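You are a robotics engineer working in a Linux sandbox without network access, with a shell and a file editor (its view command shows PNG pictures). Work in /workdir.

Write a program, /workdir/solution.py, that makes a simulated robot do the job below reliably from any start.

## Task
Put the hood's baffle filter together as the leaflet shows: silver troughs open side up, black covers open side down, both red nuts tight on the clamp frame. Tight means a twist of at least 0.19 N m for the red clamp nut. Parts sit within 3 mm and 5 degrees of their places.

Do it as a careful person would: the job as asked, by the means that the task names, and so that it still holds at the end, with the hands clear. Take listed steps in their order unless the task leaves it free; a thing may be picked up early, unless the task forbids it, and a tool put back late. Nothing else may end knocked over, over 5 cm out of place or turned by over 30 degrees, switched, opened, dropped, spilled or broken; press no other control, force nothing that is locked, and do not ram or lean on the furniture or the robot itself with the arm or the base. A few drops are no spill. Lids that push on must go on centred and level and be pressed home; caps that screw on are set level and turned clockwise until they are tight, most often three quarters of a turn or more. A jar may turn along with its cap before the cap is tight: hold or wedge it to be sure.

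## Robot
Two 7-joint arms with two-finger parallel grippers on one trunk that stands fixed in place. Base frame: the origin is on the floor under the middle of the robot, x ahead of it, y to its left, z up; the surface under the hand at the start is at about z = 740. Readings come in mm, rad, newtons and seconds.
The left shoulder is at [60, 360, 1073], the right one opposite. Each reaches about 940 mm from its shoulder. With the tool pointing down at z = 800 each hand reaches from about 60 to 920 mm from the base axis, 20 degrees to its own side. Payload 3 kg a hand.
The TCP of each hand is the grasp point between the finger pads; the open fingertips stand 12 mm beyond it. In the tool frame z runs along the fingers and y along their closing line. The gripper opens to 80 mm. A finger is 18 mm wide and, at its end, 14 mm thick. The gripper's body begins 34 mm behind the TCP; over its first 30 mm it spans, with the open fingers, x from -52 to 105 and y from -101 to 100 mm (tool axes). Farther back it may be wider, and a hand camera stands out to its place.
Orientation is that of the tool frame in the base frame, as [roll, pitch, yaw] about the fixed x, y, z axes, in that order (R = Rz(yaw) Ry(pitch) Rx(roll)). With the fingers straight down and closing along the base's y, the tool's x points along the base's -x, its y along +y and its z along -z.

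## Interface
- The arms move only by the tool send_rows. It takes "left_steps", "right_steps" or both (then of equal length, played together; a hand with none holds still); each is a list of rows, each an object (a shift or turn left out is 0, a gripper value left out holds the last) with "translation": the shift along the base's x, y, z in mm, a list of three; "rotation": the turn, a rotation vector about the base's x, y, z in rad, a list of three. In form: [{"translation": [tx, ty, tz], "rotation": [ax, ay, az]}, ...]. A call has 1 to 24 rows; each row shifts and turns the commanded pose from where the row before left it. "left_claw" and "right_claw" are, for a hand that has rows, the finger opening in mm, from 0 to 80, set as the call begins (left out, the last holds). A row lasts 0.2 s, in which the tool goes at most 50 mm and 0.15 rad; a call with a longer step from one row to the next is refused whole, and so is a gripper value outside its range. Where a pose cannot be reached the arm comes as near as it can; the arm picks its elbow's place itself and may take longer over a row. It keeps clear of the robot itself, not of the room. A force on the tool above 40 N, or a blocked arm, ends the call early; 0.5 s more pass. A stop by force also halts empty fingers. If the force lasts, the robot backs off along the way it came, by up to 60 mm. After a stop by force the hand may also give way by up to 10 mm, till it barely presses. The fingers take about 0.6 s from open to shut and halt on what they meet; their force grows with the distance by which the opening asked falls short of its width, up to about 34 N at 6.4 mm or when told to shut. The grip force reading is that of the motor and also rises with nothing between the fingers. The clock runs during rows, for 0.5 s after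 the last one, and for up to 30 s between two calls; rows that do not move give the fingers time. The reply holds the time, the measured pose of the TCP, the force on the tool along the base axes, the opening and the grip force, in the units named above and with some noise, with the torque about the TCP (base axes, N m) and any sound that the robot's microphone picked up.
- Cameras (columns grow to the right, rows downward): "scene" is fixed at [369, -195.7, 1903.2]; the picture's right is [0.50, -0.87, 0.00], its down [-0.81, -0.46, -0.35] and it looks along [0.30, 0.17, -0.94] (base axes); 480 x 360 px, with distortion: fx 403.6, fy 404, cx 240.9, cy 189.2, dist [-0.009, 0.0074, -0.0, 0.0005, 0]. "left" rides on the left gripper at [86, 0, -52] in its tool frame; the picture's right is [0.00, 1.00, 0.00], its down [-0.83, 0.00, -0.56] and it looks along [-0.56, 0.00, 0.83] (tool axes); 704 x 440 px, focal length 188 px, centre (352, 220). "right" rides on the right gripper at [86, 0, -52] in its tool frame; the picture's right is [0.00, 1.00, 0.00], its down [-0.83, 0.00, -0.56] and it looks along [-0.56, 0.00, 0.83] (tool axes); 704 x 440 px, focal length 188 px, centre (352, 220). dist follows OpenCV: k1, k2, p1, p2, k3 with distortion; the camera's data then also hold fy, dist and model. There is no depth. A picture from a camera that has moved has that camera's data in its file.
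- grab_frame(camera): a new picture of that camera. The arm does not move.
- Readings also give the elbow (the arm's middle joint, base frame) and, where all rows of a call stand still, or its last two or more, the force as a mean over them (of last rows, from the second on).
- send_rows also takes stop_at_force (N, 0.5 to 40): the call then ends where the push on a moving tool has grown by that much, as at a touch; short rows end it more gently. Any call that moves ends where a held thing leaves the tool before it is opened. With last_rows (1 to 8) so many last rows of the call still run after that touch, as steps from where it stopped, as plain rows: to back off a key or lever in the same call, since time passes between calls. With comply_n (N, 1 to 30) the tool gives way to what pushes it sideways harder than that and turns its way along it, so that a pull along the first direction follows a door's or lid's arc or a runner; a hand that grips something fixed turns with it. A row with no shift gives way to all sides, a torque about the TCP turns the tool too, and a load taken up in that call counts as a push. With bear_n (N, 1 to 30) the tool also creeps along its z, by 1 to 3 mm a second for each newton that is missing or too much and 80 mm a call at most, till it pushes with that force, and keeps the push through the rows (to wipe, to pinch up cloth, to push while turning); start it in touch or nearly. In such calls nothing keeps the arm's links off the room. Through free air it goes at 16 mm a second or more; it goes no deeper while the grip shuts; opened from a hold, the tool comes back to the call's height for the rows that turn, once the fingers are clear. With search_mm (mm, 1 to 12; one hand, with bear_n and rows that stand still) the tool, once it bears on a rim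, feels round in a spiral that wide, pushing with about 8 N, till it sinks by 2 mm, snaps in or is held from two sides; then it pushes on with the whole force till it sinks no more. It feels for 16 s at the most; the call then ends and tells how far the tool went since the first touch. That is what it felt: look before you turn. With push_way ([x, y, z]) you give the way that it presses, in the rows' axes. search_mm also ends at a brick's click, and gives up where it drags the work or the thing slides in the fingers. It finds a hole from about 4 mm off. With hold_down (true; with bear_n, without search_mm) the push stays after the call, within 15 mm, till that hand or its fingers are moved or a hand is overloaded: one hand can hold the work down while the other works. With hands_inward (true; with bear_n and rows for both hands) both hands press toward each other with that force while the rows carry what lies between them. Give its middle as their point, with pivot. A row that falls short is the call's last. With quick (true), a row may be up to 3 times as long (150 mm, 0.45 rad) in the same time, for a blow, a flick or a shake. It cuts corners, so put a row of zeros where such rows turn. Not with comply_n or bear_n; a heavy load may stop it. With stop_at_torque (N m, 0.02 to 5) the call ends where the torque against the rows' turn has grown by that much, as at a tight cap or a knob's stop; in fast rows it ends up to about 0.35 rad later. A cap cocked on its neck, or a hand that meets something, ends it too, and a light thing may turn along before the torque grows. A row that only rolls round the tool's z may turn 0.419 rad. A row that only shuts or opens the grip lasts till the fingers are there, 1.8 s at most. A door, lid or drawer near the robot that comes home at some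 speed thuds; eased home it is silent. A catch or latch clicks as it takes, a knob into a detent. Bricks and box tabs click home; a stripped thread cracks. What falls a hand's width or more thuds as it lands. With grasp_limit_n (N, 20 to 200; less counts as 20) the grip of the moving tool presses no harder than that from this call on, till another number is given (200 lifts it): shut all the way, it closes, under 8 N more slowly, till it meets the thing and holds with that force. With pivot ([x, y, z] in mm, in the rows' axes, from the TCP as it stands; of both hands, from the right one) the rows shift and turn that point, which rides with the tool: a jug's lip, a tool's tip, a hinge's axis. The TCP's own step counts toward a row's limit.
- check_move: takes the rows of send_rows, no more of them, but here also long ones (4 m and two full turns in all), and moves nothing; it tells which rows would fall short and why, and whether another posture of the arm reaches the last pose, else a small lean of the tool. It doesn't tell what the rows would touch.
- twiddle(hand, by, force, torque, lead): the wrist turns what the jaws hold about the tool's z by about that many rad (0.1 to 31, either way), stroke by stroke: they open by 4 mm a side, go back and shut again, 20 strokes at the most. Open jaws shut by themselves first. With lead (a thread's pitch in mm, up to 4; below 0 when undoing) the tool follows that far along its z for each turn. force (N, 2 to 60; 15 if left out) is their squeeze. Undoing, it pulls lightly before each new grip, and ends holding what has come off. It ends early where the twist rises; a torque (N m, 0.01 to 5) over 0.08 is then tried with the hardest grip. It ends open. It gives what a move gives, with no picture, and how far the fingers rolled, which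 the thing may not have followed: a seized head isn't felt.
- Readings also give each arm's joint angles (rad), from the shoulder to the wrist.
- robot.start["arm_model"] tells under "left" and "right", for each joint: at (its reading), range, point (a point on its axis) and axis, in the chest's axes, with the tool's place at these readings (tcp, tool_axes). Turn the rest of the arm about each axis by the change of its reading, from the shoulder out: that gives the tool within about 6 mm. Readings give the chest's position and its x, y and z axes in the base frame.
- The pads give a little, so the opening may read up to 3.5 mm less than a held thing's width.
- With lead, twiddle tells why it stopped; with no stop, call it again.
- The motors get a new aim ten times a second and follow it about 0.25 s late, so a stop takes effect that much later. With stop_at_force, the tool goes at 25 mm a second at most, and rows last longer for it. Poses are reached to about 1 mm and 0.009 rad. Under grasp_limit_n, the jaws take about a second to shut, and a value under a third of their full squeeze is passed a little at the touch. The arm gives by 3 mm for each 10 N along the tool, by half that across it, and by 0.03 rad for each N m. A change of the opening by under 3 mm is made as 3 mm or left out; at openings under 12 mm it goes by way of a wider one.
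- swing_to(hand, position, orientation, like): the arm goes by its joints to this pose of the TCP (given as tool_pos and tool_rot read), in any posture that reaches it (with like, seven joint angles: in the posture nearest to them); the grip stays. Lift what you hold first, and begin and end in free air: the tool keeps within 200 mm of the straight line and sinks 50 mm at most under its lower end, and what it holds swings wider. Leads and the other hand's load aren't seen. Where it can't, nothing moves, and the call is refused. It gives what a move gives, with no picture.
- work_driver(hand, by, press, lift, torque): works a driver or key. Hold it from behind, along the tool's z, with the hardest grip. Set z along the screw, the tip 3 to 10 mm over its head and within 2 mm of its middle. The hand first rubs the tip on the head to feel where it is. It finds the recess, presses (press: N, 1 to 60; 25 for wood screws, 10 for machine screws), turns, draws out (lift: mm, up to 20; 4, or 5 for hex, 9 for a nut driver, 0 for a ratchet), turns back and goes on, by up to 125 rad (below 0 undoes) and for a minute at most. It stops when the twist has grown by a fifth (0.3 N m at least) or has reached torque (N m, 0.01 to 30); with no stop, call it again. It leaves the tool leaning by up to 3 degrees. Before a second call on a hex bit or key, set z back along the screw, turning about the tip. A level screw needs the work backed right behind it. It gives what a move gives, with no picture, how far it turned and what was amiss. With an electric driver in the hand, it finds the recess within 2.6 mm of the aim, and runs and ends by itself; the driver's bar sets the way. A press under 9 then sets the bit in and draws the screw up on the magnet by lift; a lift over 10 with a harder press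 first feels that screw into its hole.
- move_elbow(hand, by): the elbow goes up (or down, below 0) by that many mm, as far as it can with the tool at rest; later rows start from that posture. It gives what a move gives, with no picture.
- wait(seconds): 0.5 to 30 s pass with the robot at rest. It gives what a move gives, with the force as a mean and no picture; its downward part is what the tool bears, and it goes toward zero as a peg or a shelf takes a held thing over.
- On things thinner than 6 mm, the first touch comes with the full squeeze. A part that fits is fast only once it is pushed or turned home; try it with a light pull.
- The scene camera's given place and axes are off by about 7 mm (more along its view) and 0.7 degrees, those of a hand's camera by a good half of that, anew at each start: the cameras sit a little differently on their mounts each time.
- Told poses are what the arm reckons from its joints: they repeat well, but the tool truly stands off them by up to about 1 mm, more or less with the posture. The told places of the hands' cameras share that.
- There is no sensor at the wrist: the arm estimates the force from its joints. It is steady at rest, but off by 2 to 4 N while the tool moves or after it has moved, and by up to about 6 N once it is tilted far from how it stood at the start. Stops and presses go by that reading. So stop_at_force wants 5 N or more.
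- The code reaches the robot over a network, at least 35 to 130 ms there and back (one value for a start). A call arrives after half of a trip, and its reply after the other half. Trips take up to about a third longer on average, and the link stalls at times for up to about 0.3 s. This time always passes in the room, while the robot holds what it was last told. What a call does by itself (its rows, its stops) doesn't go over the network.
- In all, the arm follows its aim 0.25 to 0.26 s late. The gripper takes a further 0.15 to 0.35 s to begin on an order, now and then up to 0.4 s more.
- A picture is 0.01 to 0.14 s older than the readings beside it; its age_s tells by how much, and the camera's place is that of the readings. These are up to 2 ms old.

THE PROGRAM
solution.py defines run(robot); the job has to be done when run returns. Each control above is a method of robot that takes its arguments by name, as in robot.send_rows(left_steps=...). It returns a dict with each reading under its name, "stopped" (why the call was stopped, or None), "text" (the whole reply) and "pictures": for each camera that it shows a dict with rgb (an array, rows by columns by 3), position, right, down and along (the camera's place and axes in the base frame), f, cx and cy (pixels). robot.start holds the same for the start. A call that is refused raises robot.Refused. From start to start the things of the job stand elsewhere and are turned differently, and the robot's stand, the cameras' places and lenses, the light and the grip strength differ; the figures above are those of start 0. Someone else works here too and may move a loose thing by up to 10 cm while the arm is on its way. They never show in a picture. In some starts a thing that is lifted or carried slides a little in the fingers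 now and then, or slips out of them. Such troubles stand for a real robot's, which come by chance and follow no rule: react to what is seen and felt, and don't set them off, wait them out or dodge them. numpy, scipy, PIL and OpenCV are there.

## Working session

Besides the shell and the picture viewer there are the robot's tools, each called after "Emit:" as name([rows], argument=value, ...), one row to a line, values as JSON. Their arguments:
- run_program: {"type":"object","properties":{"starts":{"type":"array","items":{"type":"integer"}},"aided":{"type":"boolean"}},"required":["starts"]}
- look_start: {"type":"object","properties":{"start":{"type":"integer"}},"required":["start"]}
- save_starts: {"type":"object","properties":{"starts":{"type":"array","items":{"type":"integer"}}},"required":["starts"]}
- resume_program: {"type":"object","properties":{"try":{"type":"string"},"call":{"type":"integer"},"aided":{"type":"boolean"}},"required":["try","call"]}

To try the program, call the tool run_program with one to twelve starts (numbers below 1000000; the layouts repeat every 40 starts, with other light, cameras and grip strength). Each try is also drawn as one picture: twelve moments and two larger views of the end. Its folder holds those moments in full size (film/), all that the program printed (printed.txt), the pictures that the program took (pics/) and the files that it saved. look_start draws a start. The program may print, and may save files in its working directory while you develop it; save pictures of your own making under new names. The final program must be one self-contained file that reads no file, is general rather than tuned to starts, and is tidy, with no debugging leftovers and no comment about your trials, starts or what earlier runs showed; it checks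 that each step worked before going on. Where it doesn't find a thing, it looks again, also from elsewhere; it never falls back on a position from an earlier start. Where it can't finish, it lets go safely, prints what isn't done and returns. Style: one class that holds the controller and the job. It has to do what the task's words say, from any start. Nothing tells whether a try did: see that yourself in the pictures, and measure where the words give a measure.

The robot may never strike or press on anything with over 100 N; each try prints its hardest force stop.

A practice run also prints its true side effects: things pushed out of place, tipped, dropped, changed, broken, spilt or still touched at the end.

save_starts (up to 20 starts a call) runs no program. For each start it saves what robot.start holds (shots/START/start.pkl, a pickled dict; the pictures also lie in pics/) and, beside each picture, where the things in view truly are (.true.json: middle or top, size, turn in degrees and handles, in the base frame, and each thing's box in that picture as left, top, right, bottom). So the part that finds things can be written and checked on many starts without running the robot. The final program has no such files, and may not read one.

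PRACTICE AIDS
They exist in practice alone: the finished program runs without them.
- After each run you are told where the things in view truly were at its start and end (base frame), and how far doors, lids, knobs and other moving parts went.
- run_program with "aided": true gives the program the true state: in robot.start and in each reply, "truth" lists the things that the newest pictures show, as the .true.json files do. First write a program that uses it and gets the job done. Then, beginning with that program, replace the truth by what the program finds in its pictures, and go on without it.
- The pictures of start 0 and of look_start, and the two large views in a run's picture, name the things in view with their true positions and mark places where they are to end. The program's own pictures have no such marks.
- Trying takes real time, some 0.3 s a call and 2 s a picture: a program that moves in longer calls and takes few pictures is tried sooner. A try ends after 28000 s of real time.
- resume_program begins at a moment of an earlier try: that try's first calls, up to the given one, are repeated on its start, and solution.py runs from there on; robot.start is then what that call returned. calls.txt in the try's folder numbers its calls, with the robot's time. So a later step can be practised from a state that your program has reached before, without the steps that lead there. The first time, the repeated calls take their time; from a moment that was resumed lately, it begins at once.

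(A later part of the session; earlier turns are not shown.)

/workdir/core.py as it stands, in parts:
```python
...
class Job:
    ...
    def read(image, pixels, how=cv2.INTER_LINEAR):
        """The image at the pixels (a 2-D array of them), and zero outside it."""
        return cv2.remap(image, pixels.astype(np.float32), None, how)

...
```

```bash
cd /workdir; cat > chk.py <<'P'
import re,sys,numpy as np
txt=open(sys.argv[1]).read()
for m in re.finditer(r'(\d+): (.*)',txt):
    th=[(n.strip(),*map(float,(x,y,z,a))) for n,x,y,z,a in re.findall(r'([a-z ]+) middle \[(\S+), (\S+), (\S+)\], turned (\S+) degrees',m.group(2))]
    f=[t for t in th if t[0]=='filter frame'][0]; a=np.radians(f[4]); R=np.array([[np.cos(a),np.sin(a)],[-np.sin(a),np.cos(a)]])
    S={'silver trough':((-81,-27,27,81),751),'black cover':((-54,0,54),758),'clamp frame':((0,),781),'red clamp nut':((-111,111),776)}
    worst=0;wa=0;n=0
    for t in th:
        if t[0] in S:
            p=R@(np.array(t[1:3])-f[1:3]); xs,z=S[t[0]]; n+=1
            worst=max(worst,min(np.linalg.norm([p[0]-x,p[1],t[3]-z]) for x in xs))
            if 'nut' not in t[0]: wa=max(wa,abs((t[4]-f[4]+90)%180-90))
    print(m.group(1),n,'parts, worst %.1f mm %.0f deg'%(worst,wa))
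P
cat > e043.txt <<'P'
200: filter frame middle [688.0, 40.0, 760.0], turned 81.0 degrees; silver trough middle [683.0, 14.0, 751.0], turned 82.0 degrees; silver trough middle [699.0, 121.0, 751.0], turned 82.0 degrees; silver trough middle [691.0, 68.0, 751.0], turned 82.0 degrees; silver trough middle [676.0, -39.0, 751.0], turned 81.0 degrees; black cover middle [695.0, 94.0, 758.0], turned -98.0 degrees; black cover middle [687.0, 41.0, 758.0], turned 81.0 degrees; black cover middle [679.0, -12.0, 758.0], turned -99.0 degrees; clamp frame middle [688.0, 40.0, 781.0], turned -99.0 degrees; red clamp nut middle [704.0, 150.0, 776.0], turned -167.0 degrees; red clamp nut middle [671.0, -69.0, 776.0], turned 111.0 degrees
201: filter frame middle [527.0, 63.0, 760.0], turned -3.0 degrees; silver trough middle [554.0, 62.0, 751.0], turned -3.0 degrees; silver trough middle [608.0, 59.0, 751.0], turned -3.0 degrees; silver trough middle [500.0, 65.0, 751.0], turned 177.0 degrees; silver trough middle [446.0, 68.0, 751.0], turned 177.0 degrees; black cover middle [581.0, 61.0, 758.0], turned -3.0 degrees; black cover middle [527.0, 64.0, 758.0], turned -3.0 degrees; black cover middle [473.0, 66.0, 758.0], turned -3.0 degrees; clamp frame middle [528.0, 63.0, 781.0], turned 177.0 degrees; red clamp nut middle [638.0, 57.0, 776.0], turned -74.0 degrees; red clamp nut middle [416.0, 69.0, 776.0], turned 167.0 degrees
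202: filter frame middle [549.0, 78.0, 760.0], turned 2.0 degrees; silver trough middle [576.0, 79.0, 751.0], turned -178.0 degrees; silver trough middle [522.0, 77.0, 751.0], turned 2.0 degrees; silver trough middle [629.0, 81.0, 751.0], turned 2.0 degrees; silver trough middle [468.0, 76.0, 751.0], turned -178.0 degrees; black cover middle [549.0, 78.0, 758.0], turned 2.0 degrees; black cover middle [495.0, 77.0, 758.0], turned -178.0 degrees; black cover middle [602.0, 80.0, 758.0], turned -178.0 degrees; clamp frame middle [548.0, 77.0, 781.0], turned -178.0 degrees; red clamp nut middle [438.0, 75.0, 776.0], turned -78.0 degrees; red clamp nut middle [660.0, 81.0, 776.0], turned -90.0 degrees
203: filter frame middle [691.0, 151.0, 760.0], turned -173.0 degrees; silver trough middle [718.0, 155.0, 751.0], turned -173.0 degrees; silver trough middle [771.0, 162.0, 751.0], turned 7.0 degrees; silver trough middle [664.0, 147.0, 751.0], turned -173.0 degrees; silver trough middle [610.0, 140.0, 751.0], turned -172.0 degrees; black cover middle [637.0, 144.0, 758.0], turned 7.0 degrees; black cover middle [745.0, 158.0, 758.0], turned -173.0 degrees; black cover middle [691.0, 151.0, 758.0], turned -173.0 degrees; clamp frame middle [691.0, 151.0, 781.0], turned 7.0 degrees; red clamp nut middle [801.0, 165.0, 776.0], turned 115.0 degrees; red clamp nut middle [581.0, 137.0, 776.0], turned -114.0 degrees
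204: filter frame middle [649.0, -18.0, 760.0], turned 61.0 degrees; silver trough middle [611.0, -89.0, 751.0], turned -118.0 degrees; silver trough middle [637.0, -42.0, 751.0], turned -119.0 degrees; silver trough middle [663.0, 6.0, 751.0], turned -119.0 degrees; silver trough middle [689.0, 53.0, 751.0], turned 61.0 degrees; black cover middle [675.0, 30.0, 758.0], turned -119.0 degrees; black cover middle [650.0, -18.0, 758.0], turned -119.0 degrees; black cover middle [624.0, -65.0, 758.0], turned 61.0 degrees; clamp frame middle [649.0, -18.0, 781.0], turned -119.0 degrees; red clamp nut middle [595.0, -115.0, 776.0], turned 128.0 degrees; red clamp nut middle [702.0, 79.0, 776.0], turned 107.0 degrees
205: filter frame middle [629.0, -74.0, 760.0], turned -16.0 degrees; silver trough middle [707.0, -95.0, 751.0], turned 165.0 degrees; silver trough middle [655.0, -81.0, 751.0], turned -15.0 degrees; silver trough middle [603.0, -67.0, 751.0], turned -15.0 degrees; silver trough middle [551.0, -52.0, 751.0], turned -15.0 degrees; black cover middle [681.0, -88.0, 758.0], turned 165.0 degrees; black cover middle [629.0, -74.0, 758.0], turned 165.0 degrees; black cover middle [577.0, -59.0, 758.0], turned -15.0 degrees; clamp frame middle [628.0, -74.0, 781.0], turned -15.0 degrees; red clamp nut middle [736.0, -104.0, 776.0], turned -14.0 degrees; red clamp nut middle [522.0, -45.0, 776.0], turned -125.0 degrees
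206: filter frame middle [660.0, -20.0, 760.0], turned -100.0 degrees; silver trough middle [673.0, 60.0, 751.0], turned -99.0 degrees; silver trough middle [655.0, -46.0, 751.0], turned -99.0 degrees; silver trough middle [664.0, 7.0, 751.0], turned 81.0 degrees; silver trough middle [647.0, -100.0, 751.0], turned -99.0 degrees; black cover middle [668.0, 33.0, 758.0], turned 81.0 degrees; black cover middle [660.0, -20.0, 758.0], turned 81.0 degrees; black cover middle [651.0, -73.0, 758.0], turned -99.0 degrees; clamp frame middle [661.0, -20.0, 781.0], turned 80.0 degrees; red clamp nut middle [679.0, 89.0, 776.0], turned 72.0 degrees; red clamp nut middle [642.0, -129.0, 776.0], turned 71.0 degrees
207: filter frame middle [701.0, -16.0, 760.0], turned 99.0 degrees; silver trough middle [714.0, -96.0, 751.0], turned 99.0 degrees; silver trough middle [706.0, -43.0, 751.0], turned 99.0 degrees; silver trough middle [697.0, 11.0, 751.0], turned 99.0 degrees; silver trough middle [688.0, 64.0, 751.0], turned 99.0 degrees; black cover middle [710.0, -69.0, 758.0], turned -81.0 degrees; black cover middle [693.0, 37.0, 758.0], turned -81.0 degrees; black cover middle [701.0, -16.0, 758.0], turned 99.0 degrees; clamp frame middle [702.0, -17.0, 781.0], turned -81.0 degrees; red clamp nut middle [684.0, 94.0, 776.0], turned 65.0 degrees; red clamp nut middle [718.0, -126.0, 776.0], turned 5.0 degrees
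208: filter frame middle [639.0, 89.0, 760.0], turned 174.0 degrees; silver trough middle [720.0, 82.0, 751.0], turned 175.0 degrees; silver trough middle [666.0, 87.0, 751.0], turned -5.0 degrees; silver trough middle [612.0, 92.0, 751.0], turned 175.0 degrees; silver trough middle [558.0, 97.0, 751.0], turned 175.0 degrees; black cover middle [585.0, 95.0, 758.0], turned 175.0 degrees; black cover middle [639.0, 89.0, 758.0], turned -5.0 degrees; black cover middle [692.0, 84.0, 758.0], turned 175.0 degrees; clamp frame middle [639.0, 89.0, 781.0], turned 174.0 degrees; red clamp nut middle [529.0, 100.0, 776.0], turned 37.0 degrees; red clamp nut middle [750.0, 78.0, 776.0], turned -99.0 degrees
209: filter frame middle [709.0, -22.0, 760.0], turned -89.0 degrees; silver trough middle [711.0, -103.0, 751.0], turned -89.0 degrees; silver trough middle [709.0, -49.0, 751.0], turned 91.0 degrees; silver trough middle [709.0, 5.0, 751.0], turned 91.0 degrees; silver trough middle [708.0, 59.0, 751.0], turned 91.0 degrees; black cover middle [709.0, 32.0, 758.0], turned -89.0 degrees; black cover middle [709.0, -22.0, 758.0], turned 91.0 degrees; black cover middle [710.0, -76.0, 758.0], turned -89.0 degrees; clamp frame middle [710.0, -23.0, 781.0], turned -89.0 degrees; red clamp nut middle [707.0, 89.0, 776.0], turned -166.0 degrees; red clamp nut middle [711.0, -133.0, 776.0], turned 168.0 degrees
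210: filter frame middle [627.0, 23.0, 760.0], turned -3.0 degrees; silver trough middle [708.0, 19.0, 751.0], turned -3.0 degrees; silver trough middle [655.0, 22.0, 751.0], turned -3.0 degrees; silver trough middle [600.0, 25.0, 751.0], turned -3.0 degrees; silver trough middle [547.0, 28.0, 751.0], turned -3.0 degrees; black cover middle [681.0, 21.0, 758.0], turned 177.0 degrees; black cover middle [574.0, 27.0, 758.0], turned -3.0 degrees; black cover middle [628.0, 24.0, 758.0], turned 177.0 degrees; clamp frame middle [627.0, 23.0, 781.0], turned -3.0 degrees; red clamp nut middle [738.0, 17.0, 776.0], turned 84.0 degrees; red clamp nut middle [517.0, 30.0, 776.0], turned 111.0 degrees
211: filter frame middle [601.0, -21.0, 760.0], turned 153.0 degrees; silver trough middle [674.0, -57.0, 751.0], turned 153.0 degrees; silver trough middle [626.0, -32.0, 751.0], turned -27.0 degrees; silver trough middle [577.0, -8.0, 751.0], turned -27.0 degrees; silver trough middle [529.0, 16.0, 751.0], turned -27.0 degrees; black cover middle [650.0, -45.0, 758.0], turned 153.0 degrees; black cover middle [601.0, -20.0, 758.0], turned 153.0 degrees; black cover middle [553.0, 4.0, 758.0], turned -27.0 degrees; clamp frame middle [601.0, -21.0, 781.0], turned 153.0 degrees; red clamp nut middle [700.0, -71.0, 776.0], turned 31.0 degrees; red clamp nut middle [502.0, 29.0, 776.0], turned 1.0 degrees
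P
python chk.py e043.txt; ls runs/043_start204/pics | wc -l; ls runs/043_start204/pics | tail -60 | tr '\n' ' '; cat dev_tail.py
```

```text
200 10 parts, worst 1.9 mm 1 deg
201 10 parts, worst 1.0 mm 0 deg
202 10 parts, worst 1.4 mm 0 deg
203 10 parts, worst 1.3 mm 1 deg
204 10 parts, worst 1.3 mm 1 deg
205 10 parts, worst 1.6 mm 1 deg
206 10 parts, worst 1.4 mm 1 deg
207 10 parts, worst 1.4 mm 0 deg
208 10 parts, worst 1.5 mm 1 deg
209 10 parts, worst 1.4 mm 0 deg
210 10 parts, worst 1.5 mm 0 deg
211 10 parts, worst 1.6 mm 0 deg
348
690_left.json 690_left.png 696_left.json 696_left.png 705_left.json 705_left.png 708_left.json 708_left.png 710_left.json 710_left.png 712_left.json 712_left.png 715_left.json 715_left.png 717_left.json 717_left.png 720_left.json 720_left.png 722_left.json 722_left.png 724_left.json 724_left.png 727_left.json 727_left.png 732_left.json 732_left.png 738_left.json 738_left.png 743_left.json 743_left.png 745_left.json 745_left.png 747_left.json 747_left.png 750_left.json 750_left.png 752_left.json 752_left.png 757_left.json 757_left.png 763_left.json 763_left.png 769_left.json 769_left.png 771_left.json 771_left.png 774_left.json 774_left.png 776_left.json 776_left.png 779_left.json 779_left.png 783_left.json 783_left.png 798_left.json 798_left.png 811_left.json 811_left.png 828_left.json 828_left.png 

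# ======================= development wrapper =======================
import pickle, time, functools, traceback
KIND={'filter frame':'frame','silver trough':'trough','black cover':'cover','clamp frame':'clamp','red clamp nut':'nut'}
def txt(T):
    e=np.degrees(Rotation.from_matrix(T[:3,:3]).as_euler('xyz')); return '(%.1f %.1f %.1f|y%.1f p%.1f r%.1f)'%(*T[:3,3],e[2],e[1],e[0])
LIMIT=LIMIT_
class Dev(Job):
    def __init__(s,robot):
        s.f=open('log.txt','w'); s.depth=0; s.n=0; s.npic=0; s.meta=[]; s.ev=[]; s.maxel=0; s.quiet=0; s.drops=0
        Job.__init__(s,robot)
    def log(s,*a):
        if not s.quiet: print('  '*s.depth+' '.join(map(str,a)),file=s.f,flush=True)
    def call(s,control,**a):
        s.n+=1; s.state.pop('truth',None) if control=='grab_frame' else None
        try: st=Job.call(s,control,**a)
        except s.robot.Refused as e: s.log('#%d REFUSED'%s.n,control,e); raise
        S=s.state; s.maxel=max(s.maxel,S['left_elbow'][1])
        notes=[l for l in S['text'].split('\n') if l and not l.startswith(('stops so far','left_','right_','chest','clock','right joints','left joints','truth'))]
        if control!='grab_frame':
            hs=[h for h in SIDE if h+'_steps' in a or a.get('hand')==h]
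            opt={k:v for k,v in a.items() if not k.endswith('_steps') and k not in('position','orientation','like','hand','push_way')}
            for h in hs:
                s.log('#%d t%.0f %s %s%s %s'%(s.n,S['clock'],control[:5],h[0],len(a.get(h+'_steps',[])),txt(s.tool(h)@DOWN)),'e',(s.tool(h)-s.aim[h])[:3,3].round(1),'o',S[h+'_opening'],'N%.0f'%S[h+'_grip_force'],'F',S[h+'_contact_force'],'tz',S[h+'_wrist_torque'][2],'q3 %.2f q7 %.2f ey %d'%(S[h+'_joint angles'][2],S[h+'_joint angles'][6],S[h+'_elbow'][1]),opt or '')
            for l in notes: s.log('     >>',l[:260])
            for l in notes:
                for key in ('leant','out of reach','thud','other arm','limit at 40','leaves','left the'):
                    if key in l: s.ev.append('%s#%d'%(key.replace(' ','_'),s.n))
        return st
    def glide(s,goals,step=45,claw=None,**o):
        h=s.held
        if h and not h.lost and s.holding():
            if not hasattr(h,'drop'):
                s.rng=getattr(s,'rng',None) or np.random.default_rng(int(s.state['clock']*1000)%99991)
                h.drop=s.rng.choice([1,1,1,1,2,3]) if s.rng.random()<DROP.get(h.part.kind,0) and s.drops<MAXDROP else -1
            if h.drop==0:
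                s.drops+=1; s.ev.append('inject#%d'%s.n); s.log('INJECT')
                a,d=s.course(h.hand,s.aim[h.hand],goals[h.hand]); f=s.rng.uniform(.3,1)
                Job.glide(s,{h.hand:pose(*(a+f*d))@DOWN},step)
                h.part.T=s.tool(h.hand)@h.T; h.lost=True
                Job.follow(s,{h.hand:[s.aim[h.hand]]*2},HOLDS[h.part.kind].wide+8); Job.follow(s,{h.hand:[raised(s.aim[h.hand],20)]*3})
                Job.follow(s,{h.hand:[s.aim[h.hand]]},0); return 'slip'
            h.drop-=1
        return Job.glide(s,goals,step,claw,**o)
    def look(s,hand):
        v=Job.look(s,hand); p=s.state['pictures'][hand]; v.n=s.n
        cv2.imwrite('p%04d.png'%s.n,p['rgb'][...,::-1])
        s.meta.append(dict(n=s.n,hand=hand,pic={k:x for k,x in p.items() if k!='rgb'},tool=v.tool,opening=s.opening(hand),mount=s.mount[hand].copy(),truth=s.state.get('truth'),
            parts=[(q.kind,q.T.copy(),q.seat) for q in [s.frame,*s.parts] if q],held=s.held and (s.held.part.kind,s.held.T.copy())))
        return v
    def true(s,kind,T):
        c=carry(T,np.array([[0,0,SHAPES[kind].size[2]/2]]))[0]
        L=[t for t in s.state.get('truth') or [] if KIND.get(t['name'])==kind]
        if not L: return ''
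        t=min(L,key=lambda t:np.linalg.norm(c-t['centre']))
        if t.get('tilt',0)>30: t={**t,'centre':[*t['centre'][:2],np.mean(t['foot_top_z'])]}
        return 'TRUE d%s yaw %.1f tilt %s'%((c-t['centre']).round(1),np.degrees(wrap(heading(T)-np.radians(t['yaw']+90*(kind in('trough','cover'))),np.pi)),t.get('tilt'))
    def refine(s,views,kind,T,others,sigma,*a,**k):
        R,share=Job.refine(s,views,kind,T,others,sigma,*a,**k)
        s.share=share; s.log('fit p%d'%views[-1].n,kind,txt(R),'share %.2f'%share,s.true(kind,R)); return R,share
    def find_fallen(s,views,part):
        s.quiet=1; ok=Job.find_fallen(s,views,part); s.quiet=0
        s.log('FALLEN p%d'%views[-1].n,part.kind,ok,txt(part.T),s.true(part.kind,part.T)); return ok
    def find_nut(s,views,part):
        s.quiet=1; ok=Job.find_nut(s,views,part); s.quiet=0
        s.log('FALLEN p%d'%views[-1].n,part.kind,ok,txt(part.T),'axis %.0f'%np.degrees(np.arccos(min(1,part.T[2,2]))),s.true(part.kind,part.T)); return ok
    def find_held(s,view,first=False):
        s.quiet=1; H=s.held.T; ok=Job.find_held(s,view,first); s.quiet=0; p=s.held.part
        s.log('fit p%d held'%view.n,p.kind,txt(p.T),'share %.2f'%s.share,'ch %.1f'%s.gap(p.kind,H,s.held.T),s.true(p.kind,p.T)); return ok
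    def rise(s,hand):
        import sys
        f=sys._getframe(1)
        if f.f_code.co_name=='press_home': s.log('TOUCH',f.f_locals['part'].kind,'%.1f'%f.f_locals['high'](),s.true(f.f_locals['part'].kind,f.f_locals['place']))
        return Job.rise(s,hand)
    def stroke(s,hand,test):
        g=s.state[hand+'_grip_force']; r=Job.stroke(s,hand,test); s.log('STROKE %d N%.0f tw %d'%(test,g,r)); return r
    def read_map(s,top):
        cv2.imwrite('map%04d.png'%s.n,(255*np.dstack([top.taken,np.clip(top.light/3+.5,0,1),top.red])[::-1,::-1]).astype(np.uint8))
        Job.read_map(s,top)
        s.log('mat',[int(v) for v in vars(s.mat).values()],'leaflet',txt(s.leaflet))
        for p in [s.frame,*s.parts]: s.log(' ',p.kind,p.seat,txt(p.T))
    def fill(s,seat):
        pickle.dump({k:getattr(s,k) for k in('aim','mount','mat_green','mat','leaflet','frame','held','active','parts','tried','misses')},open('state%04d.pkl'%s.n,'wb'))
        if sum(e.startswith(('RECOVER','UNSEATED','leant','other_arm')) for e in s.ev)>=LIMIT: raise RuntimeError('dev limit')
        return Job.fill(s,seat)
def traced(name,mark=None):
    def f(s,*a,**k):
        d=[]
        for x in a:
            if hasattr(x,'grip'): d.append('%s %s grip%s at%s'%(x.hand,x.part.kind,txt(x.grip@DOWN),txt(x.part.T))+(' goal'+txt(x.goal) if hasattr(x,'goal') else '')+(' shift%s'%x.shift.round() if hasattr(x,'shift') else ''))
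            elif isinstance(x,(int,str)): d.append(str(x))
        s.log('>',name,*d); s.depth+=1
        if mark: s.ev.append(mark+'#%d'%s.n)
        try: r=getattr(Job,name)(s,*a,**k)
        finally: s.depth-=1
        if isinstance(r,(bool,np.bool_)) and not r: s.log('<',name,'FAILED'); s.ev.append('no_'+name+'#%d'%s.n)
        if name=='locate' and a[1].seat is None: s.ev.append('UNSEATED#%d'%s.n); s.log('< UNSEATED')
        return r
    setattr(Dev,name,f)
for n_,m_ in dict(calibrate=0,survey=0,pick=0,approach=0,set_in=0,locate=0,press_home=0,start_nut=0,drive=0,set_down='down',recover='RECOVER',shift_frame='shift',drag='drag',missed='missed').items(): traced(n_,m_)
def run(robot):
    j=Dev(robot)
    if RESUME:
        for k,v in pickle.loads(RESUME).items(): setattr(j,k,v)
        j.calibrate=lambda:None
        if RELOC: j.calibrate=lambda:[j.locate(j.active or 'left',p) for p in j.parts if p.seat is None and not j.on_mat(p)]
    try: j.run()
    except Exception: print(traceback.format_exc()[-500:])
    pickle.dump(j.meta,open('meta.pkl','wb')); j.f.close()
    print('t%d calls %d elbow %d'%(j.state['clock'],j.n,j.maxel),' '.join(j.ev)[:300])
```

```bash
cd /workdir; sed -n 1290,1624p core.py
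```

```text
            dark = -0.4 - np.median(top.light[self.cells(T, 70, 14)])
            note('cover' if (length - 164) / 20 + dark / 0.5 > 0 else 'trough', T)
            free &= ~self.cells(T, 95, 24)
        for part in fallen:
            if wanted(part.kind) > 0:
                self.parts.append(part)

    def find(self, view, part):
        """Measures a lying part anew. False if it is not near where it was."""
        if part is self.frame:
            return self.find_frame([view], 16)
        others, flat = self.others(part), self.on_mat(part)
        turn = {} if part.kind == 'nut' else {'yaw': 10}
        T = self.search([view], part.kind, part.T, others, 2, x=22, y=18, **turn) if flat else part.T
        T = self.search([view], part.kind, T, others, 0.6, x=3, y=3, **{name: 3 for name in turn})
        T, share = self.refine([view], part.kind, T, others, (FLAT[:5] + [5 if turn else 0.01]) if flat else FREE)
        if share > 0.4:
            part.T = T
        return share > 0.4

    def find_frame(self, views, span):
        """Measures the frame anew, by the clamp once that lies on it. False if it is not near where it was."""
        body = next((part for part in self.parts if part.kind == 'clamp' and part.seat is not None), self.frame)
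        others, T = self.others(body), body.T
        if span > 4:
            T = self.search(views, body.kind, T, others, 2, x=span, y=span, yaw=span / 2)
        T = self.search(views, body.kind, T, others, 0.7, x=2.2, y=2.2, z=1.5, yaw=1.5)
        T, share = self.refine(views, body.kind, T, others, [3, 3, 0.5, 0.2, 0.2, 3], 3)
        if share > 0.35:
            self.move_frame(level(T, body.T[2, 3]) @ inv(body.T) @ self.frame.T)
        return share > 0.35

    def find_held(self, view, first=False):
        """Measures how the part sits in the fingers. After the first look it can only slide and tip between them."""
        part = self.held.part
        others = [(kind, raised(T, 2)) for kind, T in self.others(part)]
        T = view.tool @ self.held.T
        if part.kind == 'nut':
            found = self.search([view], 'nut', pose(*T[:3, 3], heading(view.tool)), [], 0.7, x=6, z=6)
            found, share = self.refine([view], 'nut', found, [], [2, 1, 2, 0.01, 0.01, 0.01])
            T[:3, 3] = found[:3, 3]
        else:
            starts = product((0, -1, 1), (0, -1.5, 1.5)) if first else [(0, 0)]
            sigma = [2, 1, 0.2, 1, 0.25, 1] if first else [1, 0.05, 0.1, 0.05, 0.2, 0.05]
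            fits = [self.refine([view], part.kind, T @ pose(x, y), others, sigma, 3, 0.37) for y, x in starts]
            T, share = max(fits, key=lambda fit: fit[1])
            slid = self.search([view], part.kind, T, others, 1.0, 0.05, x=12, z=7, pitch=16)
            if not np.allclose(slid, T):
                sigma = [2, sigma[1], 1, 0.05, 1, sigma[5]]
                slid, better = self.refine([view], part.kind, slid, others, sigma, 3, 0.37)
                T, share = (slid, better) if better > share + 0.12 else (T, share)
        if share > 0.35:
            self.held.T, part.T = inv(view.tool) @ T, T
        return share > 0.35

    def seat_near(self, part):
        """The open seat that the part lies in or just over, or None."""
        for (seat, (kind, place, _)), turn in product(enumerate(SEATS), HALVES):
            if (kind == part.kind != 'nut' and not self.seated(seat)
                    and self.gap(kind, part.T, self.frame.T @ place @ pose(yaw=turn), flat=True) < 9):
                return seat
        return None

    def find_fallen(self, views, part):
        """Looks for the part in any pose near its last one, among the edges that nothing else accounts for."""
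        kind, others = 'open trough' if part.kind == 'trough' else part.kind, self.others(part)
        form, views, floor = SHAPES[kind], [self.unexplained(view, others) for view in views], self.heights(others)

        def doubt(poses, slack):
            points = carry(poses.astype(np.float32), form.points[::3].astype(np.float32))
            cells = np.clip((points[..., :2] - MAP_ORIGIN) / CELL + 0.5, 0, np.array(floor.shape) - 1).astype(int)
            sunk = (floor[cells[..., 0], cells[..., 1]] - points[..., 2]).max(-1)
            return 0.03 * np.clip(sunk / slack - 1, 0, 8) + 0.1 * abs(poses[..., 2, 1])

        poses = self.landings(part, 100000)
        for slack, survivors in ((5, 400), (4, 400), (3, 200), (2.2, 100), (1.6, 60), (1.2, 30), (1, 12)):
            keep = self.dice.permutation(len(form.points))[:80]
            flat = poses.reshape(-1, 4, 4)
            met = np.mean([self.match(view, flat, form.points[keep], form.ways[keep], slack) for view in views], axis=0)
            doubts = np.concatenate([doubt(some, slack) for some in np.array_split(flat, 20)])
            scores = (met - doubts).reshape(poses.shape[:2])
            poses = poses[np.arange(len(poses)), scores.argmax(1)][np.argsort(-scores.max(1))[:survivors]]
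            x, y, z, yaw, pitch, roll = self.dice.normal(size=(6, survivors, 12000 // survivors)) * slack * 0.6
            steps = pose(2 * x, y, z, yaw / form.size[0], pitch / form.size[0], roll / form.size[1])
            steps[:, 0] = np.eye(4)
            poses = poses[:, None] @ steps
        fits = [self.refine(views, part.kind, T, others, [3, 2, 1, 0.5, 2, 2], 3)[0] for T in poses[:, 0]]
        T = self.search(views, kind, level(fits[0], TABLE), others, 0.7, x=1.5, y=1.5, yaw=1)
        T = level(self.refine(views, part.kind, T, others, FLAT, 2)[0], TABLE)
        if self.clearance(carry(T, form.points), part) > -1.2:
            fits.append(T)
        scores = np.array([np.mean([self.shown(view, kind, T, T[None], others, 0.8) for view in views])
                           - doubt(T, 1.2) + 0.08 * (T[2, 3] == TABLE) for T in fits])
        if scores.max() > 0.3:
            part.T = fits[scores.argmax()]
        return scores.max() > 0.3

    def heights(self, things):
        """A map of how high the solid parts of these things stand."""
        floor = np.full((len(MAP_X), len(MAP_Y)), TABLE, np.float32)
        for kind, T in things:
            for box in SHAPES[kind].boxes:
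                points = carry(T, corners(box))
                floor = np.maximum(floor, points[1::2, 2].min() * self.footprint([points], MAP_ORIGIN, floor.shape))
        return cv2.erode(floor, np.ones((3, 3)))

    def landings(self, part, n):
        """Random poses in which the part may have come to rest; most are nearly level."""
        form, dice = SHAPES[part.kind], self.dice
        x, y, _, yaw = unpack(part.T)[:4]
        spread = dice.choice([0.3, 1], n)
        pitch = dice.choice([0, 0.2, 0.2], n) * dice.normal(size=n)
        roll = dice.choice([0, 0.3], n) * dice.normal(size=n)
        x, y, yaw = dice.normal(x, 40 * spread), dice.normal(y, 40 * spread), dice.normal(yaw, 0.4 * spread)
        T = pose(x, y, 0, yaw, pitch, roll)
        lowest = carry(T, form.corners)[..., 2].min(1)
        return raised(T, TABLE - lowest + dice.choice([0, 32], n) * dice.random(n))[:, None]

    def find_nut(self, views, nut):
        """Looks for a lost nut, which may lie any way up. The best pose meets the edges and just fills what is red."""
        form, others, middle = SHAPES['nut'], self.others(nut), self.reddest(views, nut)
        sights = [self.red_rays(view, middle, others) for view in views]
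        count = sum(len(red) for _, red, _ in sights)
        if count < 150:
            return False

        def score(T):
            lines = [self.outline(view, 'nut', T, others) for view in views]
            met = sum((self.match(view, T[None], line.points, line.ways, 0.8)[0] - 0.3) * len(line.points)
                      for view, line in zip(views, lines) if len(line.points))
            filled = sum(self.blocked(form.boxes + [[-1], [1]], T, red, eye).sum()
                         - self.blocked(form.boxes, T, other, eye).sum() for eye, red, other in sights)
            points = carry(T, form.points)
            sunk = -min(points[:, 2].min() - TABLE, self.clearance(points, nut))
            return filled / count + met / 1000 - 0.02 * max(0, sunk - 1)

        def fit(T):
            T = self.search(views, 'nut', T, others, 0.8, x=2, y=2, z=2)
            return self.refine(views, 'nut', T, others, [3, 3, 3, 30, 30, 0.01], 3)[0]

        ways = [(2 * np.pi * k / n, tilt) for tilt in np.radians(np.arange(0, 181, 22.5))
                for n in [1 + int(14 * np.sin(tilt))] for k in range(n)]
        rough = [self.search(views, 'nut', pose(*middle, *way) @ pose(z=-9), others, 2, x=6, y=6, z=6) for way in ways]
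        fits = [fit(T) for T in sorted(rough, key=score)[-12:]]
        fits += [fit(T @ pose(z=20, pitch=np.pi)) for T in sorted(fits, key=score)[-4:]]
        T = max(fits, key=score)
        if score(T) < 0.6:
            return False
        if T[2, 2] > 0.97 and T[2, 3] < TABLE + 3:
            T = level(self.refine(views, 'nut', level(T, TABLE), others, FLAT, 3)[0], TABLE)
        nut.T = T
        return True

    def red_rays(self, view, middle, others):
        """The eye, and the ends of its rays past a point: those that are surely red, and those that are surely not."""
        camera, steps = self.camera(view), np.arange(-21, 21.1, 1.4)
        eye, points = camera[:3, 3], middle + np.stack(np.meshgrid(steps, steps), -1).reshape(-1, 2) @ camera[:3, :2].T
        pixels = self.project(view, points)[0][None]
        hue, glow, clear = (self.read(image, pixels)[0] for image in (view.red, view.glow, view.clear))
        hidden = np.any([self.blocked(SHAPES[kind].boxes, T, points, eye) for kind, T in others], axis=0)
        ends = eye + 1.3 * (points - eye)
        red, other = (hue > 0.45) & (glow > 0.4 * glow.max()), (hue < 0.35) & ~hidden
        return eye, ends[red & (clear > 0)], ends[other & (clear > 0)]

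    def reddest(self, views, nut):
        """The point near the nut's last place that looks red in all views, apart from the other nut."""
        steps = np.arange(-150, 151, 3.0)
        grid = np.meshgrid(steps + nut.T[0, 3], steps + nut.T[1, 3], TABLE + np.arange(4, 50, 3))
        points = np.stack(grid, -1).reshape(len(steps), -1, 3)
        images = [cv2.GaussianBlur(np.clip(view.red / 0.3 - 0.7, 0, 1), (0, 0), 5) for view in views]
        red = [self.read(image, self.project(view, points)[0]) for view, image in zip(views, images)]
        score = np.sort(red, axis=0)[:-1].mean(0) * (carry(inv(self.leaflet), points)[..., 0] < -96)
        for kind, T in self.others(nut):
            score *= (kind != 'nut') | (norm(points - T[:3, 3], axis=-1) > 24)
        return points.reshape(-1, 3)[score.argmax()]

    def unexplained(self, view, known):
        """A copy of the view without the edges of the known things."""
        mask = np.zeros_like(view.clear)
        for kind, T in known:
            u, v = self.outline(view, kind, T, known).pixels.astype(int).T
            mask[v, u] = 1
        view = SimpleNamespace(**vars(view))
        view.gaps = self.edge_gaps(view.tone, view.clear > cv2.dilate(mask, np.ones((5, 5), np.uint8)))
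        return view

    def find_on_stud(self, view, nut, seat):
        """Measures the place and height of a nut on its stud, and the frame, which may have moved along."""
        T = self.search([view], 'nut', nut.T, [], 0.7, x=5, y=5, z=4)
        T, share = self.refine([view], 'nut', T, [], [1, 1, 2, 0.01, 0.01, 0.01])
        if share > 0.4:
            nut.T = T
            self.move_frame(pose(*(T - self.frame.T @ SEATS[seat][1])[:2, 3]) @ self.frame.T)
            self.find_frame([view], 8)
        return share > 0.4

    @staticmethod
    def edge_gaps(tone, where):
        """For eight directions of the normal, each pixel's distance to the nearest such edge."""
        gx, gy = (cv2.Sobel(tone, -1, *d) / 8 for d in ((1, 0), (0, 1)))
        xx, xy, yy = (cv2.GaussianBlur((a * b).sum(2), (0, 0), 1.2) for a, b in ((gx, gx), (gx, gy), (gy, gy)))
        normal = np.arctan2(2 * xy, xx - yy) / 2
        cos, sin = np.cos(normal), np.sin(normal)
        slope = norm(gx * cos[..., None] + gy * sin[..., None], axis=2) * 4000
        floor = max(60, 3 * np.median(slope))
        edges = cv2.Canny(np.int16(slope * cos), np.int16(slope * sin), floor, 1.8 * floor, L2gradient=True)
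        masks = [(edges > 0) & where & (abs(wrap(normal - k * np.pi / 8, np.pi)) < 0.33) for k in range(8)]
        return np.array([cv2.distanceTransform(1 - mask.astype(np.uint8), cv2.DIST_L2, 5) for mask in masks])

    @staticmethod
    def blocked(boxes, T, points, eye):
        """Which points the boxes at pose T hide from the eye."""
        start, eye = carry(inv(T), points), carry(inv(T), np.atleast_2d(eye))
        ray = eye - start + 1e-9
        a = (boxes[:, 0] + 0.05 - start[:, None]) / ray[:, None]
        b = (boxes[:, 1] - 0.05 - start[:, None]) / ray[:, None]
        enter, leave = np.minimum(a, b).max(2), np.maximum(a, b).min(2)
        return ((enter < leave) & (leave > 1e-3) & (enter < 1)).any(1)

    def outline(self, view, kind, T, others):
        """The shape's edge points that the view shows, with their pixels, normals and pixels per mm."""
        form = SHAPES[kind]
        points = carry(T, form.points)
        pixels, depth = self.project(view, points)
        shown = np.flatnonzero(self.read(view.clear, pixels[None], cv2.INTER_NEAREST)[0])
        eye = self.camera(view)[:3, 3]
        for other, place in [(kind, T), *others]:
            shown = shown[~self.blocked(SHAPES[other].boxes, place, points[shown], eye)]
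        if kind == 'cover':  # Its rounded bends show only against the background.
            bend = (form.points[shown, 2] > 12) & (form.ways[shown, 0] != 0)
            shown = shown[~(bend & self.blocked(form.boxes, T, points[shown], 2 * points[shown] - eye))]
        way = self.project(view, points[shown] + form.ways[shown] @ T[:3, :3].T)[0] - pixels[shown]
        length = norm(way, axis=1) + 1e-9
        return SimpleNamespace(points=form.points[shown], ways=form.ways[shown], pixels=pixels[shown],
                               normals=way[:, ::-1] * [-1, 1] / length[:, None], scale=view.f / depth[shown],
                               weight=np.minimum(3 * length, 3))

    def match(self, view, poses, points, ways, slack):
        """For each pose, the share of these edge points that lie within about slack mm of a like edge in the view."""
        local = (inv(self.camera(view)) @ poses)[:, :3].astype(np.float32)
        points, ways = np.c_[points, np.ones(len(points))].T.astype(np.float32), ways.T.astype(np.float32)
        scores, (_, rows, columns) = [], view.gaps.shape
        for T in np.array_split(local, len(local) // 500 + 1):
            (x, y, z), (dx, dy, dz) = np.moveaxis(T @ points, 1, 0), np.moveaxis(T[..., :3] @ ways, 1, 0)
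            scale = view.f / np.maximum(z, 1)
            way = np.rint(np.arctan2(dx * z - x * dz, y * dz - dy * z) * (8 / np.pi)).astype(int) % 8
            u = np.clip(x * scale + (view.centre[0] + 0.5), 0, columns - 1).astype(int)
            v = np.clip(y * scale + (view.centre[1] + 0.5), 0, rows - 1).astype(int)
            scores.append(np.exp(-0.5 * (view.gaps[way, v, u] / np.maximum(slack * scale, 1)) ** 2).mean(1))
        return np.concatenate(scores)

    def shown(self, view, kind, T, poses, others, slack):
        """The match of poses near T, on the part of the outline that can be seen at T."""
        line = self.outline(view, kind, T, others)
        if len(line.points) < 12:
            return np.zeros(len(poses))
        keep = self.dice.permutation(len(line.points))[:300]
        return self.match(view, poses, line.points[keep], line.ways[keep], slack)

    def search(self, views, kind, T, others, step, gain=0.0, **spans):
        """The best of a grid of poses about T, along its own axes, if it beats T by the gain.

        Turns count in mm at the shape's rim.
        """
        x, y, _ = SHAPES[kind].size
        levers = {'yaw': x, 'pitch': x, 'roll': y}
        axes = [np.arange(-int(span / step), int(span / step) + 1) * step / levers.get(name, 1)
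                for name, span in spans.items()]
        poses = T @ pose(**dict(zip(spans, (axis.ravel() for axis in np.meshgrid(*axes)))))
        scores = np.mean([self.shown(view, kind, T, poses, others, 0.7 * step) for view in views], axis=0)
        scores[len(scores) // 2] += gain
        return poses[scores.argmax()]

    def edge_offsets(self, view, line, reach):
        """How far along its normal each point of the outline has its edge, and whether it has one."""
        steps = np.arange(-reach - 1, reach + 1.01, 0.25)
        across = line.pixels[:, None] + steps[:, None] * line.normals[:, None]
        along = (line.normals[:, ::-1] * [-1, 1])[:, None]
        profile = sum(self.read(view.tone, across + k * along, cv2.INTER_CUBIC) for k in (-2, -1, 0, 1, 2)) / 5
        slope = norm(profile[:, 4:] - profile[:, :-4], axis=2)
        before, here, after, steps = slope[:, :-2], slope[:, 1:-1], slope[:, 2:], steps[3:-3]
        worth = ((here > before) & (here >= after) & (here > 0.022)) * np.sqrt(here) * np.exp(-2 * (steps / reach) ** 2)
        best = (np.arange(len(worth)), worth.argmax(1))
        fine = (before - after)[best] / np.minimum((before - 2 * here + after)[best], -1e-9) / 8
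        return steps[best[1]] + np.clip(fine, -0.2, 0.2), worth[best] > 0

    def refine(self, views, kind, T, others, sigma, widest=5, lenience=0.25, calibrate=False):
        """Fits the pose, and if asked the camera's mount, to the edges. Returns it with the share of edges met."""
        hand = views[0].hand
        prior = 1 / np.r_[sigma, [4, 4, 4, 1, 1, 1] if calibrate else []] ** 2
        start, mount, x, shares = T, self.mount[hand], np.zeros(12), []
        for reach in np.minimum(widest, (5, 4, 3, 2, 2, 1.5, 1.5)):
            H, g, shares = np.diag(prior), -prior * x[:len(prior)], []
            for view in views:
                line = self.outline(view, kind, T, others)
                if len(line.points) < 12:
                    return start, 0.0
                offset, found = self.edge_offsets(view, line, reach)
                nudged = [(start @ nudge(d[:6]), view.told @ mount @ nudge(d[6:]))
                          for d in x + 0.01 * np.eye(12)[:len(prior)]]
                moved = [self.project(view, carry(place, line.points), camera)[0] for place, camera in nudged]
                J = ((np.array(moved) - line.pixels) * line.normals).sum(2).T / 0.01
                weight = 0.1 * found * line.weight / (1 + (4 * offset / reach) ** 2)
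                H, g = H + J.T @ (J * weight[:, None]), g + J.T @ (weight * offset)
                met = found & (abs(offset) < np.maximum(0.7, 0.4 * line.scale))
                whole = np.average(met, weights=line.weight)
                axis = abs(line.ways).argmax(1)
                shares += [whole] + [met[axis == k].mean() + lenience for k in (0, 1) if (axis == k).sum() > 15]
            x[:len(prior)] += np.linalg.solve(H, g)
            T = start @ nudge(x[:6])
            if calibrate:
                self.mount[hand] = mount @ nudge(x[6:])
        return T, min(shares)

    def fit_mount(self, views, frame):
        """Finds how the camera sits on its mount from views of the frame. Returns as refine() does for the frame."""
        marks, seen = SHAPES['frame'].corners, []
        for view in views:
            T = self.search([view], 'frame', frame, [], 4, x=32, y=32, z=12, yaw=12)
            T = self.search([view], 'frame', T, [], 1.5, x=5, y=5, z=5, yaw=3)
            T = self.refine([view], 'frame', T, [], [5, 5, 5, 1.5, 1.5, 5])[0]
            seen.append(carry(inv(view.told) @ T, marks))

        def misfit(x):
            wanted = carry(frame @ pose(x[0], x[1], 0, x[2] / 100), marks)
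            found = [carry(view.told @ nudge(x[3:]), points) for view, points in zip(views, seen)]
            return np.r_[(found - wanted).ravel(), x[3:] / [4, 4, 4, 1, 1, 1]]

        x = least_squares(misfit, np.zeros(9)).x
        self.mount[views[0].hand] = nudge(x[3:])
        return self.refine(views, 'frame', frame @ pose(x[0], x[1], 0, x[2] / 100), [], FLAT, calibrate=True)


def run(robot):
    Job(robot).run()
```

```bash
cd /workdir; grep grab_frame runs/043_start204/calls.txt | tail -60 | awk '{printf "%s@%s ",$1,$2}'; echo; cat runs/043_start204/pics/828_left.json | head -c 600; echo; python - <<'P'
import glob,cv2,numpy as np,json
fs=sorted(glob.glob('runs/043_start204/pics/*.png'))[-48:]
ims=[]
for f in fs:
    im=cv2.resize(cv2.imread(f)[20:340,152:552],(266,213)); cv2.putText(im,f.split('/')[-1][:-4],(3,14),0,.5,(0,255,255),1); ims.append(im)
cv2.imwrite('v/s204.png',np.vstack([np.hstack(ims[i:i+6]) for i in range(0,48,6)]))
P
```

```text
486@724.0 489@727.7 493@744.8 495@746.5 500@752.8 502@757.4 508@764.2 513@771.9 520@783.5 525@792.5 530@802.2 535@811.9 540@821.1 545@830.3 556@843.5 571@859.8 586@877.1 591@885.9 596@892.8 598@895.0 600@897.5 603@901.3 605@903.4 610@917.1 617@926.7 622@933.6 624@935.8 626@938.2 629@942.0 631@944.4 636@958.0 642@966.4 650@981.5 653@985.5 655@987.9 657@990.4 660@994.2 662@1007.1 665@1011.0 667@1013.4 669@1015.8 672@1019.6 676@1032.5 682@1041.2 687@1047.4 689@1049.8 691@1052.2 694@1055.9 696@1058.3 701@1072.2 707@1080.3 712@1087.6 714@1089.8 717@1093.6 719@1096.0 722@1099.7 726@1112.3 741@1128.4 754@1144.3 770@1161.7 
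{"position": [770.2, 26.7, 837.8], "right": [-0.5999, -0.8, -0.0015], "down": [-0.6626, 0.4958, 0.5614], "along": [-0.4484, 0.3378, -0.8276], "f": 187.5, "cx": 352.0, "cy": 220.0, "age_s": 0.024}
```

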